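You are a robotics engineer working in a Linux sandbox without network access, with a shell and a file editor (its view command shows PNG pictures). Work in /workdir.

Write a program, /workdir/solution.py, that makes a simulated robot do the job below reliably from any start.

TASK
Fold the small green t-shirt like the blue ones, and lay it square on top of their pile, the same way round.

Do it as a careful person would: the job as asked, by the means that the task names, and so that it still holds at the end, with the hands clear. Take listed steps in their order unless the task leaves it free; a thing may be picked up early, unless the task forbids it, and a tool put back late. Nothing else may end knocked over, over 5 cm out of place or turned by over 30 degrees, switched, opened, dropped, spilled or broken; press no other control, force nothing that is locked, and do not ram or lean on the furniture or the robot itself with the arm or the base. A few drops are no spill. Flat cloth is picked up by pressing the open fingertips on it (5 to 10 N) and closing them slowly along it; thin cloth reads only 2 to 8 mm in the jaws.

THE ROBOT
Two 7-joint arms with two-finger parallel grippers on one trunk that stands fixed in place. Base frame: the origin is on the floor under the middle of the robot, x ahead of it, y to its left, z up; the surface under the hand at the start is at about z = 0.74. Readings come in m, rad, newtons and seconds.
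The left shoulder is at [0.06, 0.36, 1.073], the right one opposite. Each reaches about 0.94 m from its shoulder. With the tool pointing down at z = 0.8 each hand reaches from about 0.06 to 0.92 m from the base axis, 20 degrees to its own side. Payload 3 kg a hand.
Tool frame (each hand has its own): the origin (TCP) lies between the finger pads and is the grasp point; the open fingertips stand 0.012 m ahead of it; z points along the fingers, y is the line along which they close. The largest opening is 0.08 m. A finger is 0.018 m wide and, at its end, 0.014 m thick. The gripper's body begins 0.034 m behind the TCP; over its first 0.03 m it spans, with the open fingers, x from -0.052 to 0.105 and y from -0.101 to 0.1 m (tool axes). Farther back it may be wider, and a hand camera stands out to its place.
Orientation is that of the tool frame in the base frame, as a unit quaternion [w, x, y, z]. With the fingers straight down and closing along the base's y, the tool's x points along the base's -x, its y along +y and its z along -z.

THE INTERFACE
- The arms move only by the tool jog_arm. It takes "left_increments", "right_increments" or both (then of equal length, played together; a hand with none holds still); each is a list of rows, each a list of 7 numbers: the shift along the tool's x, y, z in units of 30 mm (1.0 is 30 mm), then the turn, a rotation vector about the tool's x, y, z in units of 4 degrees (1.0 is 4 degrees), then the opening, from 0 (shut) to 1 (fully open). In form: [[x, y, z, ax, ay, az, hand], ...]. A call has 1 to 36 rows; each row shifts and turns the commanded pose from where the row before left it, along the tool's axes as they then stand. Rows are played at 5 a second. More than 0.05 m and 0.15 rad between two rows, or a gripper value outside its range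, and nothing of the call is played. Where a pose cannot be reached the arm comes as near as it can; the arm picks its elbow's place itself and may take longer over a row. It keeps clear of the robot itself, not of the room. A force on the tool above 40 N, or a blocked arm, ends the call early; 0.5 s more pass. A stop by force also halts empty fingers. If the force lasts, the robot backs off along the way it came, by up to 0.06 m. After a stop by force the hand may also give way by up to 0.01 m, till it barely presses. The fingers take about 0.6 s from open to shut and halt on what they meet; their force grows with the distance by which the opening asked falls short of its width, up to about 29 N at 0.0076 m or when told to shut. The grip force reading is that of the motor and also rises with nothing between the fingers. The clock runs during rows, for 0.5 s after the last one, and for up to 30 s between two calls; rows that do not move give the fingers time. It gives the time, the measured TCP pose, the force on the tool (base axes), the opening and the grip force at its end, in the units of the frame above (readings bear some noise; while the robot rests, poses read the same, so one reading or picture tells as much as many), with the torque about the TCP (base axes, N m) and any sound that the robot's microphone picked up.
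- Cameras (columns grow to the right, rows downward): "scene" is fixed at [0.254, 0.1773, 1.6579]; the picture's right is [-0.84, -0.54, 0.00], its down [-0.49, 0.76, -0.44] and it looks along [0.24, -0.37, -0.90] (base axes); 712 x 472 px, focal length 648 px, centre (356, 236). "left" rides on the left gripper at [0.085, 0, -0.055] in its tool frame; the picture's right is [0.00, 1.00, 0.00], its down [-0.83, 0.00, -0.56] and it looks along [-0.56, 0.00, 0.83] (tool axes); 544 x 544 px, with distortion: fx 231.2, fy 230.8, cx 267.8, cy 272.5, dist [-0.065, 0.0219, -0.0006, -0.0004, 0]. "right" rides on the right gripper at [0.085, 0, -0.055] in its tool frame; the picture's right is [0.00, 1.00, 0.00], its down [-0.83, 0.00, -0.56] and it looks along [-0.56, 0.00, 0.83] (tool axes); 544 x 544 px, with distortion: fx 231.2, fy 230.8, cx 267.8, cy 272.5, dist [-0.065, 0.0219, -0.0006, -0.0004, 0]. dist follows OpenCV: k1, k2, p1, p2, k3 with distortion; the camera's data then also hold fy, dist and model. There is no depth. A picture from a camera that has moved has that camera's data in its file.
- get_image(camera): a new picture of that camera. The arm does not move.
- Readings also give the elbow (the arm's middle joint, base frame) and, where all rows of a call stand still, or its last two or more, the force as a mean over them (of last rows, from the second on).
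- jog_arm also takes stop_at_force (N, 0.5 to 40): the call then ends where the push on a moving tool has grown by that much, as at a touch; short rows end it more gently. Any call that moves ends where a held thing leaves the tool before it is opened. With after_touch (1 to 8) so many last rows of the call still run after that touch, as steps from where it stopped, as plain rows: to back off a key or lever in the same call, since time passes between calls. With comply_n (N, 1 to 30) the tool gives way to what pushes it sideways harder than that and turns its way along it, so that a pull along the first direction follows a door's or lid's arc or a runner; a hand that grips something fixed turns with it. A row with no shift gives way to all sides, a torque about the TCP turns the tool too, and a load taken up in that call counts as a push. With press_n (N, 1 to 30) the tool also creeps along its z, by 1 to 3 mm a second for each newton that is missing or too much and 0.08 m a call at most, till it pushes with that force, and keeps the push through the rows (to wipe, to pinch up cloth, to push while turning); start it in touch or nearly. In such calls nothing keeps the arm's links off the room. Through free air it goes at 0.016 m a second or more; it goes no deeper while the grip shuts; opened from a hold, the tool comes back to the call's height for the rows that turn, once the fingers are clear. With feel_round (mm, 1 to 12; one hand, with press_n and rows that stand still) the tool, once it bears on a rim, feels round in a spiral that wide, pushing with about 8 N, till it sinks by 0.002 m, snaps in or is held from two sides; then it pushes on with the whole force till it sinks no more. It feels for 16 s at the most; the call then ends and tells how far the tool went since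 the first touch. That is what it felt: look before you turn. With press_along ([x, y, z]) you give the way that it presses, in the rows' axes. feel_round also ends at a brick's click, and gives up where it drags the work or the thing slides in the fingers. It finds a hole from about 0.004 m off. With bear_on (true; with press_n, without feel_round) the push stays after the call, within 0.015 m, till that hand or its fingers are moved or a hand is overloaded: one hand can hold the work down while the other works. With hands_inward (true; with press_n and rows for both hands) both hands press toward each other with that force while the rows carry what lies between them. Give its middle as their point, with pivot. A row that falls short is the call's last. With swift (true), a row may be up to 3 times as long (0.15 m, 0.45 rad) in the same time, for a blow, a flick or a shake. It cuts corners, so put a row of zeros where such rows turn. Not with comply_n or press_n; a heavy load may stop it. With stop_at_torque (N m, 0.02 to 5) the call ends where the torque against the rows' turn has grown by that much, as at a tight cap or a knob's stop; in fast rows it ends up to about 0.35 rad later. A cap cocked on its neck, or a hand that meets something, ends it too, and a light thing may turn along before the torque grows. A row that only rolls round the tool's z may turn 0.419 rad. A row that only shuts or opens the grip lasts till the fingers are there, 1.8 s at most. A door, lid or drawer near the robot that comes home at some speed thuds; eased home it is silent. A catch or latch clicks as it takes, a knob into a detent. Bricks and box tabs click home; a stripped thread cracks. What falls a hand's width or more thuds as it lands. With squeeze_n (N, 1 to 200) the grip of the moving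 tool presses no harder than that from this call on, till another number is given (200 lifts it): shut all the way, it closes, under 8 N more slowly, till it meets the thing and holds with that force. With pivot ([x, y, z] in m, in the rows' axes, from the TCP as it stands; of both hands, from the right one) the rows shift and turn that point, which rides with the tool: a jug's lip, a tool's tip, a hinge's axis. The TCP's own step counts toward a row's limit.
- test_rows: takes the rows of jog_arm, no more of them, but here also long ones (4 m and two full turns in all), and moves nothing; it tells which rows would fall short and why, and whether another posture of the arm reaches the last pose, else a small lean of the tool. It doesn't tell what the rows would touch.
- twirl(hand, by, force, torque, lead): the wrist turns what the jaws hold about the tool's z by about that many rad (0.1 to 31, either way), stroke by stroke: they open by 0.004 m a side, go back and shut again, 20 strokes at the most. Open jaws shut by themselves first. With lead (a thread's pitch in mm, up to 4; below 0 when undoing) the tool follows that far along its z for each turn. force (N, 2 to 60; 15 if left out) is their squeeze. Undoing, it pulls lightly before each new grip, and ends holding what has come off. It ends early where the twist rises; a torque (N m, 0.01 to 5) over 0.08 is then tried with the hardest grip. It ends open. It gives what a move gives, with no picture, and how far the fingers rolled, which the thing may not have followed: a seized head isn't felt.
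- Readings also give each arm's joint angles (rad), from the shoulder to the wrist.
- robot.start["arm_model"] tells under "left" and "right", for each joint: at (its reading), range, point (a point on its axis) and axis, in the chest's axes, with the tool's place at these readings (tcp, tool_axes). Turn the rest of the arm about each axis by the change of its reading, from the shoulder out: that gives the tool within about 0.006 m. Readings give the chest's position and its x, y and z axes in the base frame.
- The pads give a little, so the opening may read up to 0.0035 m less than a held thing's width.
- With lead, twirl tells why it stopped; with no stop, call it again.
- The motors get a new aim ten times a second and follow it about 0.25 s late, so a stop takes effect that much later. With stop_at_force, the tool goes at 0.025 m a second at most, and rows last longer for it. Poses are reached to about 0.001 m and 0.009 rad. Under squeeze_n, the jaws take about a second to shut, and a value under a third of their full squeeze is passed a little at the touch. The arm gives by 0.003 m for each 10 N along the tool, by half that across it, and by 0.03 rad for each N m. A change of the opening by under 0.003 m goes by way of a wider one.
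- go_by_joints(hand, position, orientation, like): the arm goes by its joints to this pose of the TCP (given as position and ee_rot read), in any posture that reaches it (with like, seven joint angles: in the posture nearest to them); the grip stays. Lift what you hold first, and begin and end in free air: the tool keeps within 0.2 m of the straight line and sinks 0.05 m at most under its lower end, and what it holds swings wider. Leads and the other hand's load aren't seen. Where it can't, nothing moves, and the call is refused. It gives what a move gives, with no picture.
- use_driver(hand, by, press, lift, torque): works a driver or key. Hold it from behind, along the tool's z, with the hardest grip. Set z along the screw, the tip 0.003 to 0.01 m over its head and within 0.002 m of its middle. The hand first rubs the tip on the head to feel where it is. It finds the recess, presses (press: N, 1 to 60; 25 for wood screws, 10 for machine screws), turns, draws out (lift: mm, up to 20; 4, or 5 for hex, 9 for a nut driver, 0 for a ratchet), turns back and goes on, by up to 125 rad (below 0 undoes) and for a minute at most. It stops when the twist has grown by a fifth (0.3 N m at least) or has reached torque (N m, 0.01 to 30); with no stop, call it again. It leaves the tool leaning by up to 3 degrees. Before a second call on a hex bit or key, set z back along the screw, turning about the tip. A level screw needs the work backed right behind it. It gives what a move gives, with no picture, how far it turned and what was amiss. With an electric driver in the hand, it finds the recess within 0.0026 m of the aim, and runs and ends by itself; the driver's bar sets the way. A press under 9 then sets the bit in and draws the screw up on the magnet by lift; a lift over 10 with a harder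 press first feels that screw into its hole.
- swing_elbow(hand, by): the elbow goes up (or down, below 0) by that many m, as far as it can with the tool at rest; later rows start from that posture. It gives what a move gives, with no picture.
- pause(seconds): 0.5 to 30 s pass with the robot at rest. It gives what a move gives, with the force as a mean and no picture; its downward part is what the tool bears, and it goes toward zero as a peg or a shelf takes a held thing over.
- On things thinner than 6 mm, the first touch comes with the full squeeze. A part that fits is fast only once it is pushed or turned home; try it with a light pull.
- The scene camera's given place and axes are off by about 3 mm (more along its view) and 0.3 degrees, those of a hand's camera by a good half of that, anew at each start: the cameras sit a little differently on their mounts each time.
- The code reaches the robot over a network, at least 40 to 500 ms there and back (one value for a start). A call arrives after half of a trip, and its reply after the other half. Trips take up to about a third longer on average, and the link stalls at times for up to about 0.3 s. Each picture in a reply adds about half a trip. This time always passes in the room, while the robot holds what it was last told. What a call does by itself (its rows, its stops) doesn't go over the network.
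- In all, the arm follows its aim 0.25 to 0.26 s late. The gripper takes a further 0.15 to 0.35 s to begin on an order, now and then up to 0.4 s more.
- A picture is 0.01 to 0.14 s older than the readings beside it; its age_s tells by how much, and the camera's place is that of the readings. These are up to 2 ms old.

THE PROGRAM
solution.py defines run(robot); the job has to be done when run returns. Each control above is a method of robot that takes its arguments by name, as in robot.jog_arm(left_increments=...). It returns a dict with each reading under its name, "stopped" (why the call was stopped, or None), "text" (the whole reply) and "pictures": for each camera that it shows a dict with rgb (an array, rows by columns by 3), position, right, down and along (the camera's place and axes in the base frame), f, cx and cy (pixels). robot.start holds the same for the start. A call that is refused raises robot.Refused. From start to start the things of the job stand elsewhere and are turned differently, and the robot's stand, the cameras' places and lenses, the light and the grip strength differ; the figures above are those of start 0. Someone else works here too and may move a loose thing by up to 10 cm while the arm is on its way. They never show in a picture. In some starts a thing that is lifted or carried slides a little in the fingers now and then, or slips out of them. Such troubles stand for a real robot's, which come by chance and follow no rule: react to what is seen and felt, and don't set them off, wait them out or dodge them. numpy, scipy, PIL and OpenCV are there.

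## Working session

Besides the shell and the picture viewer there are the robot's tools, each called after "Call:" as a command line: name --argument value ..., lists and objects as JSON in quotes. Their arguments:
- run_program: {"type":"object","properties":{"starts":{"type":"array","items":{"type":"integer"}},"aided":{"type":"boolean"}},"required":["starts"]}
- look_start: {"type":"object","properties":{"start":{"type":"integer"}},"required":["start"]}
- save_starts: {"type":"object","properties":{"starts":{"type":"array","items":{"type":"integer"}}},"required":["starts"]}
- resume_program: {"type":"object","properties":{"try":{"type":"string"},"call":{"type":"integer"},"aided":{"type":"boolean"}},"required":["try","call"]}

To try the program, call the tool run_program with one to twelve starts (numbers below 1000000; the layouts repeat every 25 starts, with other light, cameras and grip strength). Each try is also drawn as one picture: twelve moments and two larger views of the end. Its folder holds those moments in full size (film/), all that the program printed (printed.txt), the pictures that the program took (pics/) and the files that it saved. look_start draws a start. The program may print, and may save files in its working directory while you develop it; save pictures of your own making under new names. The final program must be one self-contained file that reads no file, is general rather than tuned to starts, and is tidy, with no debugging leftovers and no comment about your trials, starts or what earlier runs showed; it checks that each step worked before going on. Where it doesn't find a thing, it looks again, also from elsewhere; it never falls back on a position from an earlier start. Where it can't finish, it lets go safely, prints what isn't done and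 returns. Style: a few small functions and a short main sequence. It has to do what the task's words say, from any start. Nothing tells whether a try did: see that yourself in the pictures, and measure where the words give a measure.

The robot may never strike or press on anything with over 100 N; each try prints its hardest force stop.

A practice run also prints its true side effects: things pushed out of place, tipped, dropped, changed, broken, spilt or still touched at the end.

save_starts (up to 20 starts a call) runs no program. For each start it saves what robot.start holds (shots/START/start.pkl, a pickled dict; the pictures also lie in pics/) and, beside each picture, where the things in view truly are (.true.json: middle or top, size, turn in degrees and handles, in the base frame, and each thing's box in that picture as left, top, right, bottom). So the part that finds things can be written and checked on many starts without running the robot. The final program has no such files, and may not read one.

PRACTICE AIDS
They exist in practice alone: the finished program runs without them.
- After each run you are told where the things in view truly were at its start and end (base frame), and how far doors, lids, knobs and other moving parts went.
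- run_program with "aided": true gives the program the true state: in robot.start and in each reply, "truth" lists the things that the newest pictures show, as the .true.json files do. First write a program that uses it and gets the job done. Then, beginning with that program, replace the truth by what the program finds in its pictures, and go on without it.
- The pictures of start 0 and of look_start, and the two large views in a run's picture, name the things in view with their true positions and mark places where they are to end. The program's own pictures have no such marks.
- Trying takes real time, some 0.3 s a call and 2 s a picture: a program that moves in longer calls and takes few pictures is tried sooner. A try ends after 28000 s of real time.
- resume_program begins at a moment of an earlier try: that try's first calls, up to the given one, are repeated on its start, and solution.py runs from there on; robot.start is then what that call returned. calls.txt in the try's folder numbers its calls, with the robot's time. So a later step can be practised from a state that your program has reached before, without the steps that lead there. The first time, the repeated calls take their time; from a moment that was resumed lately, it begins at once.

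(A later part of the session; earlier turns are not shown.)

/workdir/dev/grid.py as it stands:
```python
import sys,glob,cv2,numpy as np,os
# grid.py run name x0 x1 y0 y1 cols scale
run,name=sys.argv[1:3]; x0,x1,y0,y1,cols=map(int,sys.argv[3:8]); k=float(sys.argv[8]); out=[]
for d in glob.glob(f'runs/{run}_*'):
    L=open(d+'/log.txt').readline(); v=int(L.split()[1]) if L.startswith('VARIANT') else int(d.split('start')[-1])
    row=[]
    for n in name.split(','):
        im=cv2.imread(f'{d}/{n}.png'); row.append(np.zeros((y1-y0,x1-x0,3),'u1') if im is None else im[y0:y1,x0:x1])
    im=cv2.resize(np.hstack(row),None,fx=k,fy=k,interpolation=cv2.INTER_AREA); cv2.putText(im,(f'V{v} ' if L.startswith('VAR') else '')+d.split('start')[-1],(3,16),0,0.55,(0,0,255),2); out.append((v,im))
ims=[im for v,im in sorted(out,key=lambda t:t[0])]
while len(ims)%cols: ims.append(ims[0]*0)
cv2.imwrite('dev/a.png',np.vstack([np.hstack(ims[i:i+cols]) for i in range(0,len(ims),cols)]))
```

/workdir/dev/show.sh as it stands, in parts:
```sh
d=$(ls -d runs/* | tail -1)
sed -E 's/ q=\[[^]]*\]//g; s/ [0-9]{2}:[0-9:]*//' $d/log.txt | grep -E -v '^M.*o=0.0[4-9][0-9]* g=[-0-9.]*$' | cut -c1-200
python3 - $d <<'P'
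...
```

View /workdir/dev/a.png

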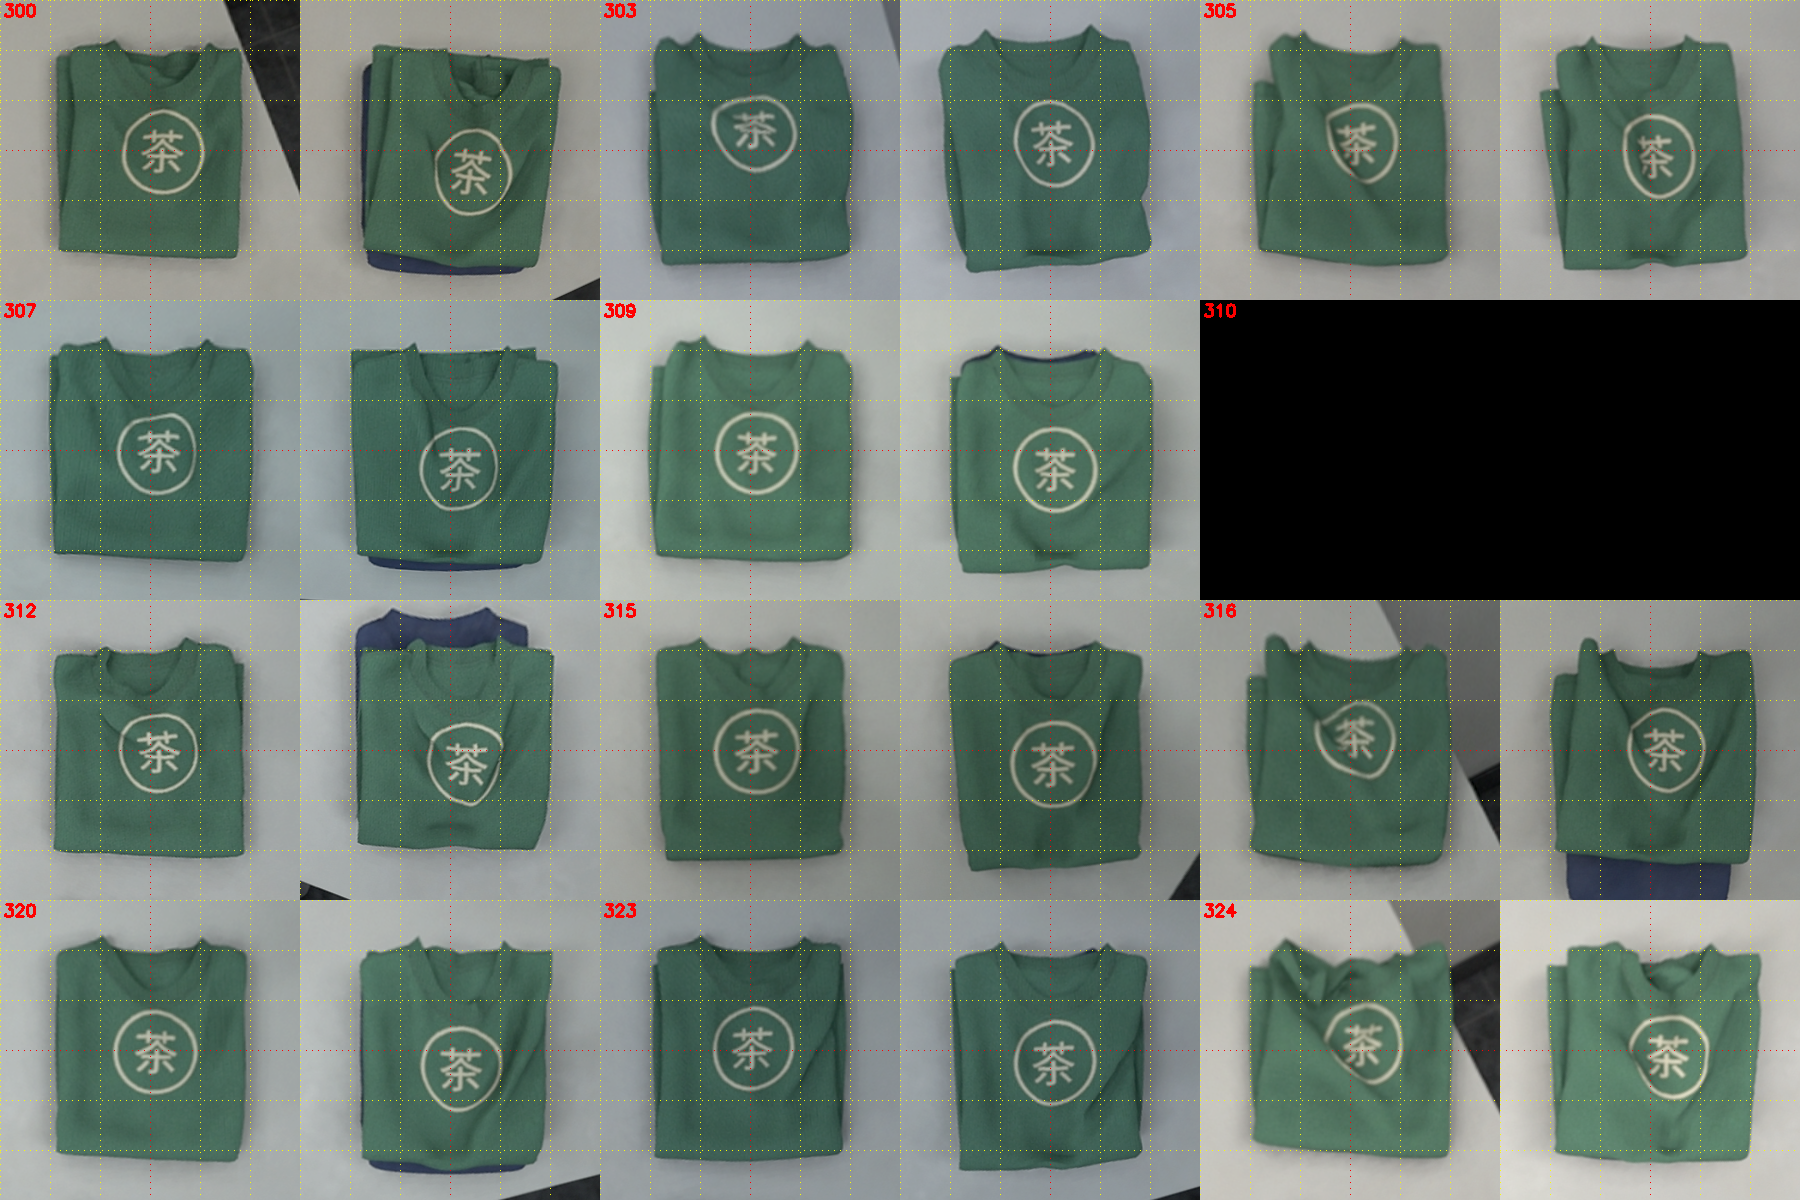

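```bash
cd /workdir; for s in 312 316; do sed -E 's/ [0-9]{2}:[0-9:]*//' runs/015_start$s/log.txt | cut -c1-300 | tail -32 | grep -v look_with; echo; done; for s in 303 305 316 324 320 309 323 307 310; do grep -A3 "^strip" runs/015_start$s/log.txt | sed -E 's/ [0-9]{2}:[0-9:]*//; s/ q=\[[^]]*\]//g' | cut -c1-200; done
```

```text
M pinch:333 t=78.5 | l [0.6927, 0.1584, 0.757] F[0.1, -0.1, 7.3] o=0.002 g=20.8 q=[0.068, 0.826, 0.239, 1.747, -0.173, 0.546, -1.038] | r [0.7034, 0.0287, 0.757] F[-1.4, -0.2, 6.4] o=0.0031 g=21.9 q=[0.288, 1.096, 0.339, 1.243, -0.276, 0.815, -1.094]
M turn_over:349 t=82.8 | l [0.3045, 0.1015, 0.7898] F[0.9, 0.3, 0.4] o=0.002 g=21.4 q=[0.426, 0.215, 0.325, 2.875, -0.061, -0.016, -0.613] | r [0.3339, -0.031, 0.7888] F[0.5, 0.5, -0.3] o=0.0031 g=22.4 q=[0.375, 0.335, 0.398, 2.635, -0.295, 0.154, -0.686]
M turn_over:350 t=85.4 | l [0.2681, 0.0899, 0.8683] F[-0.7, -0.4, 0.6] o=0.0492 g=0.1 q=[0.342, -0.195, 0.648, 2.901, 0.417, 0.422, -0.812] | r [0.2966, -0.04, 0.8687] F[-0.8, 0.1, 0.5] o=0.0495 g=0.1 q=[0.08, -0.049, 0.885, 2.77, 0.319, 0.347, -1.059]
packet (0.389 0.048 187.2 0.212x0.187)
M lay_on_pile:498 t=92.0 | l [0.4911, 0.4019, 1.111] F[0.1, -0.4, 0.0] o=0.0597 g=0.0 q=[-0.358, -0.26, 0.244, 2.21, 0.04, 1.384, -0.138]
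pile (0.412 -0.366 21.0 0.217x0.176 h0.028)
M slide_round:467 t=105.4 | r [0.4451, 0.0549, 0.9525] F[0.7, -0.3, -0.3] o=0.0794 g=0.1 q=[-0.164, 0.382, 1.03, 2.115, -0.442, 0.874, -0.508]
M come_down:310 t=108.4 | r [0.4463, 0.0549, 0.8442] F[0.4, 0.0, -0.4] o=0.0794 g=0.1 q=[-0.199, 0.784, 1.045, 2.089, -0.948, 0.853, -1.845]
M come_down:316 t=110.3 | r [0.4449, 0.0551, 0.7673] F[0.4, 0.2, 1.3] o=0.0794 g=0.1 q=[-0.077, 0.902, 0.876, 2.04, -1.079, 0.756, -1.77]
hover True [580, 188, 12]
M slide_round:470 t=117.6 | r [0.6295, -0.2826, 0.7615] F[-0.3, 0.8, 4.2] o=0.0793 g=0.2 q=[-0.278, 0.672, 0.377, 2.068, -0.492, 0.487, 0.101]
M slide_round:471 t=119.0 | r [0.6289, -0.2835, 0.8509] F[-0.1, 0.1, 0.0] o=0.0794 g=0.1 q=[-0.358, 0.469, 0.487, 2.117, -0.36, 0.639, 0.014]
pile (0.412 -0.366 20.9 0.218x0.176 h0.028)
pushed (0.683 -0.270 23.7 0.216x0.185) off [ 0.0708 -0.012 ] 2.7
M come_down:310 t=131.6 | r [0.588, -0.311, 0.8477] F[0.3, 0.2, 0.3] o=0.0368 g=0.1 q=[-0.731, 0.473, 0.791, 2.264, -0.602, 0.616, -1.473]
M come_down:316 t=133.5 | r [0.5888, -0.3114, 0.7688] F[0.1, -0.4, 0.4] o=0.0368 g=0.1 q=[-0.583, 0.654, 0.602, 2.201, -0.773, 0.513, -1.36]
hover True [119, 4, 0]
M draw_onto_pile:482 t=136.4 | r [0.6058, -0.304, 0.7562] F[-1.2, -0.4, 9.8] o=0.0039 g=21.1 q=[-0.538, 0.714, 0.576, 2.128, -0.787, 0.524, -1.354]
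M draw_onto_pile:490 t=140.7 | r [0.3136, -0.4045, 0.8002] F[-13.2, -6.2, 30.5] o=0.0033 g=21.3 q=[-1.319, 0.054, 1.105, 2.939, -0.129, 0.501, -2.009]
M draw_onto_pile:491 t=142.7 | r [0.3024, -0.4087, 0.8748] F[0.4, -0.2, 0.6] o=0.0405 g=0.0 q=[-1.073, -0.443, 0.998, 2.904, 0.457, 0.976, -2.492]
final [ 0.0052 -0.0033] -3.0 0.211x0.188

M pinch:337 t=77.5 | r [0.7741, -0.0227, 0.7581] F[0.2, 0.2, -0.1] o=0.0392 g=0.2 q=[0.276, 1.257, 0.283, 0.904, -0.218, 0.967, -1.077]
M pinch:333 t=80.1 | r [0.7745, -0.0212, 0.7568] F[-1.1, 0.2, 7.4] o=0.0041 g=28.3 q=[0.279, 1.271, 0.284, 0.881, -0.216, 0.976, -1.08]
M turn_over:349 t=84.5 | l [0.3882, 0.1171, 0.7866] F[0.1, 0.1, 0.1] o=0.0019 g=23.4 q=[0.162, 0.309, 0.38, 2.7, -0.187, 0.103, -0.88] | r [0.3878, -0.0189, 0.7839] F[0.0, 0.4, -0.1] o=0.0037 g=27.9 q=[0.401, 0.414, 0.321, 2.499, -0.291, 0.187, -0.581]
M turn_over:350 t=86.4 | l [0.3542, 0.1174, 0.8682] F[-1.1, -0.2, -0.7] o=0.0503 g=0.0 q=[-0.093, -0.094, 0.833, 2.812, 0.426, 0.354, -1.23] | r [0.3466, -0.0181, 0.8699] F[-0.4, -0.4, -1.0] o=0.0498 g=0.1 q=[0.229, 0.091, 0.623, 2.63, 0.051, 0.363, -0.761]
packet (0.464 0.041 178.5 0.229x0.194)
M lay_on_pile:498 t=93.6 | l [0.494, 0.3991, 1.1102] F[-0.7, 0.1, -0.2] o=0.0602 g=0.0 q=[-0.59, -0.276, 0.464, 2.203, 0.094, 1.384, -0.18]
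pile (0.636 -0.351 -32.1 0.217x0.175 h0.030)
M slide_round:467 t=106.8 | r [0.531, 0.0431, 0.9526] F[0.7, -0.5, -0.2] o=0.0802 g=0.0 q=[0.112, 0.422, 0.648, 1.915, -0.323, 0.908, -0.651]
M come_down:310 t=109.8 | r [0.5326, 0.0428, 0.8431] F[-0.4, -0.3, -0.4] o=0.0802 g=0.1 q=[-0.009, 0.721, 0.766, 1.902, -0.693, 0.808, -1.997]
M come_down:316 t=111.7 | r [0.5324, 0.0431, 0.7665] F[0.6, 1.0, 0.7] o=0.0802 g=0.1 q=[0.07, 0.862, 0.653, 1.862, -0.792, 0.695, -1.939]
hover True [160, 12, 0]
M slide_round:470 t=121.4 | r [0.8312, -0.4758, 0.7616] F[1.6, 0.6, 2.5] o=0.0799 g=0.0 q=[-0.134, 1.204, -0.026, 0.948, 0.026, 0.988, 0.408]
M slide_round:471 t=123.4 | r [0.8344, -0.474, 0.8479] F[0.1, 0.9, 0.0] o=0.08 g=0.0 q=[-0.131, 1.054, -0.028, 0.993, 0.026, 1.094, 0.403]
pile (0.636 -0.350 -32.0 0.218x0.175 h0.030)
pushed (0.891 -0.506 -26.6 0.229x0.195) off [ 0.0754 -0.0081] 5.4
M come_down:310 t=134.7 | r [0.7952, -0.4585, 0.847] F[0.1, 0.1, -0.3] o=0.0372 g=0.0 q=[-0.241, 0.88, 0.15, 1.323, -0.148, 0.953, -1.164]
M come_down:316 t=136.6 | r [0.7941, -0.4572, 0.7699] F[-0.3, 0.2, -1.1] o=0.0372 g=0.0 q=[-0.237, 1.012, 0.143, 1.299, -0.157, 0.838, -1.168]
M draw_onto_pile:482 t=139.6 | r [0.8096, -0.4643, 0.7563] F[-2.9, 1.4, 9.4] o=0.0035 g=26.4 q=[-0.23, 1.108, 0.138, 1.15, -0.154, 0.89, -1.175]
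M draw_onto_pile:490 t=143.8 | r [0.5455, -0.2959, 0.7978] F[0.6, -1.8, 4.7] o=0.0035 g=25.9 q=[-0.063, 0.38, 0.168, 2.412, -0.182, 0.361, -0.752]
M draw_onto_pile:491 t=146.5 | r [0.5309, -0.2838, 0.8829] F[0.5, -0.7, 0.3] o=0.0404 g=0.0 q=[-0.091, 0.127, 0.246, 2.477, -0.061, 0.545, -0.81]
final [-0.0037 -0.0031] -1.4 0.218x0.195

strip (0.516 0.066 3.3 0.443x0.182)
M come_down:310 t=76.2 | l [0.7131, 0.1458, 0.8391] F[1.0, 0.1, 0.5] o=0.0392 g=0.0 | r [0.7183, 0.0107, 0.8401] F[-0.5, 0.4, -0.6] o=0.0395 g=0.1
M come_down:316 t=79.4 | l [0.7172, 0.1469, 0.7632] F[-0.4, 0.1, 0.2] o=0.0392 g=0.0 | r [0.7216, 0.0132, 0.7611] F[-0.5, -0.6, -0.3] o=0.0395 g=0.0
M pinch:333 t=82.3 | l [0.7175, 0.1449, 0.7565] F[-0.9, 0.1, 7.0] o=0.0016 g=31.0 | r [0.7216, 0.0149, 0.7565] F[-2.5, 0.0, 7.3] o=0.0 g=23.9
strip (0.539 0.048 2.4 0.446x0.181)
M come_down:310 t=67.3 | l [0.7354, 0.1222, 0.8403] F[-0.2, -0.3, -0.4] o=0.039 g=0.0 | r [0.7469, -0.0115, 0.8376] F[0.2, -0.9, -0.4] o=0.0388 g=0.0
M come_down:316 t=69.5 | l [0.7397, 0.1232, 0.7617] F[-1.0, 0.2, 0.6] o=0.039 g=0.0 | r [0.7472, -0.0093, 0.7645] F[0.1, 0.5, 0.9] o=0.0388 g=0.2
M pinch:333 t=73.3 | l [0.7401, 0.1221, 0.757] F[-1.1, -0.5, 6.7] o=0.0021 g=22.8 | r [0.7469, -0.0078, 0.7564] F[-1.0, 0.3, 7.0] o=0.0 g=28.5
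strip (0.576 0.047 -0.5 0.447x0.184)
M come_down:310 t=71.1 | l [0.7788, 0.1121, 0.8387] F[0.3, 1.5, 0.1] o=0.0392 g=0.0 | r [0.7805, -0.0227, 0.8408] F[-0.2, -0.1, -0.3] o=0.0388 g=0.0
M come_down:316 t=73.4 | l [0.779, 0.1115, 0.7638] F[-0.3, -0.5, -0.3] o=0.0392 g=0.1 | r [0.7818, -0.0234, 0.7632] F[0.2, -0.1, 1.1] o=0.0388 g=0.0
M pinch:333 t=76.1 | l [0.7795, 0.1105, 0.7568] F[-1.4, 0.7, 6.9] o=0.0019 g=23.2 | r [0.7813, -0.0221, 0.7565] F[-2.2, -1.4, 6.9] o=0.0 g=18.0
strip (0.527 0.036 -2.8 0.439x0.186)
M come_down:310 t=73.7 | l [0.7253, 0.0913, 0.8398] F[0.7, 0.4, 0.3] o=0.039 g=0.2 | r [0.7196, -0.0394, 0.8405] F[0.2, -0.7, -0.7] o=0.0388 g=0.0
M come_down:316 t=76.2 | l [0.7292, 0.0922, 0.7637] F[0.4, 0.5, -0.3] o=0.039 g=0.0 | r [0.7208, -0.0412, 0.7604] F[0.1, 0.6, 0.3] o=0.0388 g=0.1
M pinch:333 t=78.6 | l [0.7303, 0.0915, 0.7569] F[-1.4, -0.3, 6.5] o=0.002 g=23.8 | r [0.7215, -0.0402, 0.7564] F[-1.0, 0.9, 6.1] o=0.0002 g=18.5
strip (0.528 -0.002 14.3 0.445x0.182)
M come_down:310 t=59.2 | l [0.707, 0.11, 0.8404] F[0.8, -0.3, 0.6] o=0.0385 g=0.1 | r [0.7369, -0.0175, 0.8406] F[0.0, -0.7, 0.5] o=0.0386 g=0.1
M come_down:316 t=63.0 | l [0.7076, 0.114, 0.764] F[-0.1, 0.0, -1.0] o=0.0385 g=0.0 | r [0.7391, -0.018, 0.7619] F[0.5, 0.4, 0.1] o=0.0386 g=0.0
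M pinch:333 t=65.3 | l [0.7089, 0.1125, 0.7567] F[-1.8, 0.2, 6.9] o=0.002 g=20.5 | r [0.7389, -0.0168, 0.7569] F[0.1, -0.1, 7.3] o=0.002 g=20.3
strip (0.523 0.036 0.8 0.440x0.184)
M come_down:310 t=66.4 | l [0.7232, 0.1044, 0.8388] F[-0.2, 0.7, 0.5] o=0.0391 g=0.0 | r [0.7191, -0.0239, 0.8391] F[0.2, 0.0, -0.5] o=0.0391 g=0.1
M come_down:316 t=68.7 | l [0.7217, 0.1049, 0.7631] F[1.2, 0.6, 1.3] o=0.0391 g=0.1 | r [0.7215, -0.0286, 0.764] F[0.7, 0.6, 0.2] o=0.0391 g=0.1
M pinch:333 t=73.5 | l [0.722, 0.1028, 0.7567] F[0.1, 0.2, 7.6] o=0.0021 g=19.6 | r [0.7223, -0.0272, 0.7568] F[-2.0, -0.2, 8.2] o=0.0021 g=20.4
strip (0.502 0.054 0.7 0.446x0.179)
M come_down:310 t=74.2 | l [0.7052, 0.1242, 0.8411] F[0.8, -0.1, -0.4] o=0.0387 g=0.0 | r [0.7071, -0.0098, 0.8372] F[-0.5, 0.2, 0.0] o=0.0393 g=0.1
M come_down:316 t=77.1 | l [0.699, 0.1213, 0.7622] F[-0.4, -0.6, 0.7] o=0.0387 g=0.0 | r [0.7002, -0.0091, 0.7638] F[0.6, 0.5, 0.9] o=0.0393 g=0.1
M pinch:333 t=80.1 | l [0.6995, 0.1199, 0.7568] F[-0.9, -0.1, 7.7] o=0.0024 g=30.5 | r [0.7009, -0.0081, 0.7575] F[-1.7, 0.5, 5.3] o=0.0022 g=30.7
strip (0.593 0.053 -7.0 0.446x0.180)
M come_down:310 t=76.5 | l [0.8013, 0.0963, 0.8375] F[-0.6, -1.3, 1.0] o=0.0389 g=0.1 | r [0.7852, -0.035, 0.8416] F[-0.6, 0.1, 1.4] o=0.0394 g=0.0
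M come_down:316 t=80.2 | l [0.8045, 0.0931, 0.7661] F[0.2, -0.1, -0.3] o=0.0389 g=0.1 | r [0.7853, -0.0409, 0.7598] F[-0.6, -0.7, 1.5] o=0.0393 g=0.2
M pinch:333 t=84.2 | l [0.8052, 0.0917, 0.7566] F[-1.8, -0.2, 5.6] o=0.0012 g=25.4 | r [0.7857, -0.0396, 0.7569] F[-0.8, 0.7, 6.1] o=0.0019 g=23.3
strip (0.643 0.086 -10.1 0.448x0.182)
M come_down:310 t=75.2 | l [0.8538, 0.1181, 0.8411] F[0.3, -0.1, -0.3] o=0.0392 g=0.0 | r [0.829, -0.0169, 0.8375] F[-0.1, -0.7, 1.3] o=0.0384 g=0.0
M come_down:316 t=78.0 | l [0.8526, 0.1172, 0.7643] F[-0.4, -0.6, 4.9] o=0.0389 g=0.1 | r [0.8289, -0.0177, 0.7646] F[-1.0, 0.3, 4.9] o=0.0385 g=0.1
M pinch:333 t=81.8 | l [0.8544, 0.1164, 0.7598] F[-1.3, 1.0, 6.7] o=0.002 g=25.1 | r [0.8311, -0.0164, 0.7599] F[-1.1, -0.5, 6.6] o=0.0 g=32.4
```

View /workdir/runs/015_start312/film.png

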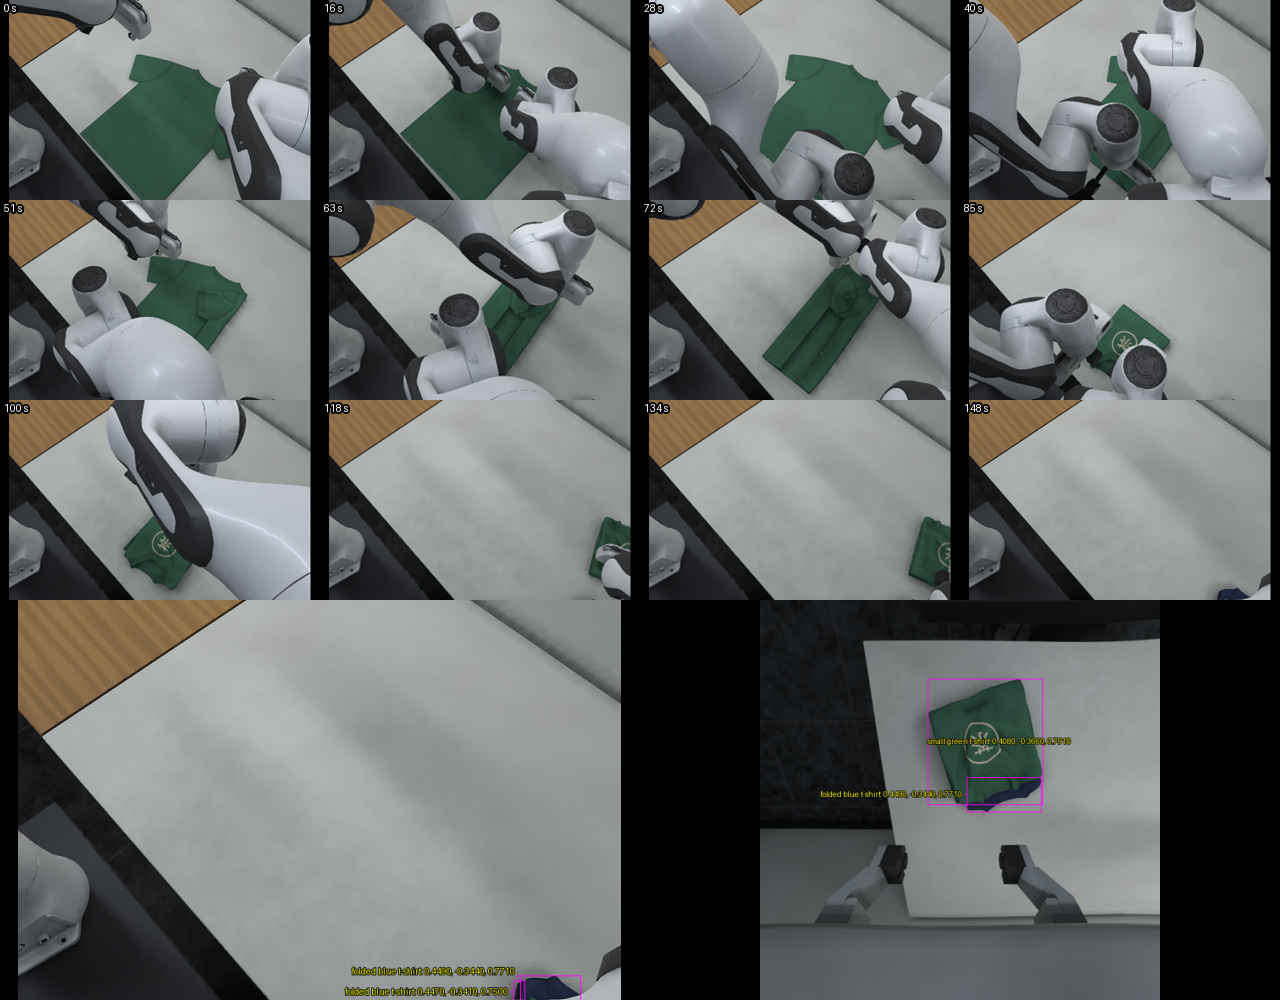

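```bash
cd /workdir; grep -H "draw_onto_pile:490" runs/015_*/log.txt | sed -E 's/ [0-9]{2}:[0-9:]*//; s/ q=\[[^]]*\]//g' | cut -c1-160; python3 dev/grid.py 015 side1 160 440 50 330 6 1.15
```

```text
runs/015_start300/log.txt:M draw_onto_pile:490 t=124.5 | r [0.3272, -0.3565, 0.8031] F[1.6, -0.9, 4.0] o=0.0068 g=3.1
runs/015_start303/log.txt:M draw_onto_pile:490 t=158.2 | r [0.4313, -0.2944, 0.8019] F[0.8, -0.4, 1.6] o=0.0036 g=31.1
runs/015_start305/log.txt:M draw_onto_pile:490 t=142.4 | r [0.3789, -0.4021, 0.803] F[1.3, 0.7, -0.4] o=0.0038 g=22.6
runs/015_start307/log.txt:M draw_onto_pile:490 t=147.5 | r [0.3905, -0.377, 0.8055] F[-0.2, 0.5, 0.6] o=0.0034 g=25.3
runs/015_start309/log.txt:M draw_onto_pile:490 t=138.5 | r [0.3536, -0.3979, 0.8054] F[0.8, -0.3, 0.9] o=0.0042 g=21.7
runs/015_start312/log.txt:M draw_onto_pile:490 t=140.7 | r [0.3136, -0.4045, 0.8002] F[-13.2, -6.2, 30.5] o=0.0033 g=21.3
runs/015_start315/log.txt:M draw_onto_pile:490 t=147.0 | r [0.4068, -0.5979, 0.8062] F[0.2, 1.1, -0.6] o=0.0043 g=21.8
runs/015_start316/log.txt:M draw_onto_pile:490 t=143.8 | r [0.5455, -0.2959, 0.7978] F[0.6, -1.8, 4.7] o=0.0035 g=25.9
runs/015_start320/log.txt:M draw_onto_pile:490 t=135.7 | r [0.2976, -0.3605, 0.8042] F[3.2, -0.2, 3.9] o=0.0039 g=21.2
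runs/015_start323/log.txt:M draw_onto_pile:490 t=147.7 | r [0.3098, -0.3405, 0.8046] F[-0.3, -0.7, 0.1] o=0.0028 g=30.7
runs/015_start324/log.txt:M draw_onto_pile:490 t=147.6 | r [0.439, -0.3465, 0.8016] F[1.0, 0.5, -0.1] o=0.0042 g=24.0
```

View /workdir/dev/a.png

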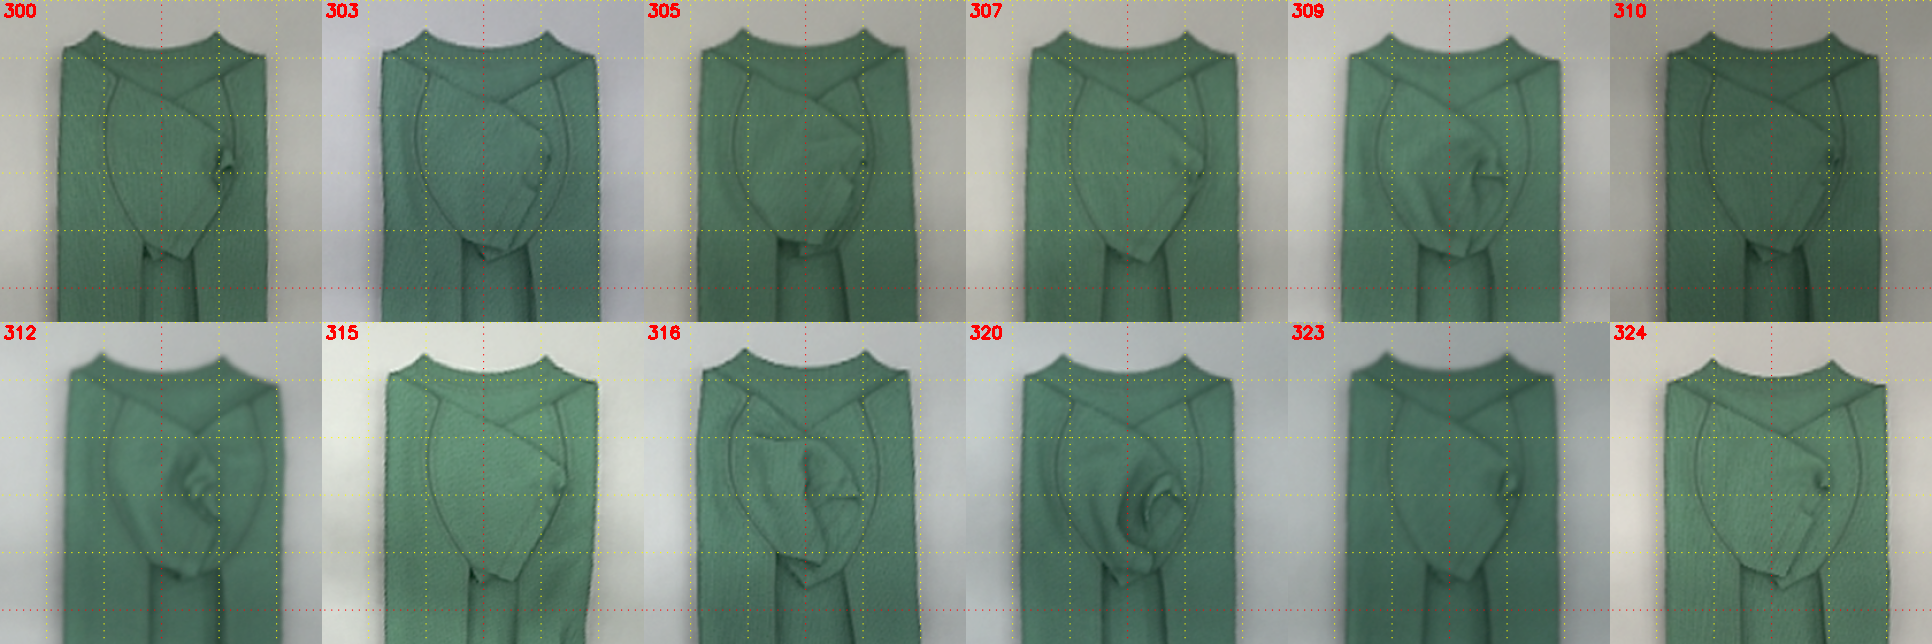

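```bash
cd /workdir; ls runs/015_start310/pics | grep png | tail -24 | tr '\n' ' '; python3 - <<'EOF'
import cv2,glob,numpy as np
f=sorted(glob.glob('/workdir/runs/015_start310/pics/*.png'))[-16:]
ims=[cv2.resize((255*(cv2.imread(x)[90:430,100:440]/255.)**0.7).astype('u1'),None,fx=1.4,fy=1.4) for x in f]
for i,x in zip(ims,f): cv2.putText(i,x.split('/')[-1],(5,20),0,0.6,(0,0,255),2)
sel=[ims[i] for i in (0,1,2,3,4,5,14,15)]
cv2.imwrite('/workdir/dev/a.png',np.vstack([np.hstack(sel[:4]),np.hstack(sel[4:])]))
EOF
```

```text
024_left.png 025_right.png 034_left.png 035_right.png 039_right.png 040_left.png 049_left.png 050_right.png 053_left.png 054_right.png 067_left.png 068_right.png 070_left.png 071_right.png 083_left.png 085_right.png 087_left.png 088_right.png 100_left.png 101_right.png 103_left.png 105_right.png 116_left.png 117_right.png 
```

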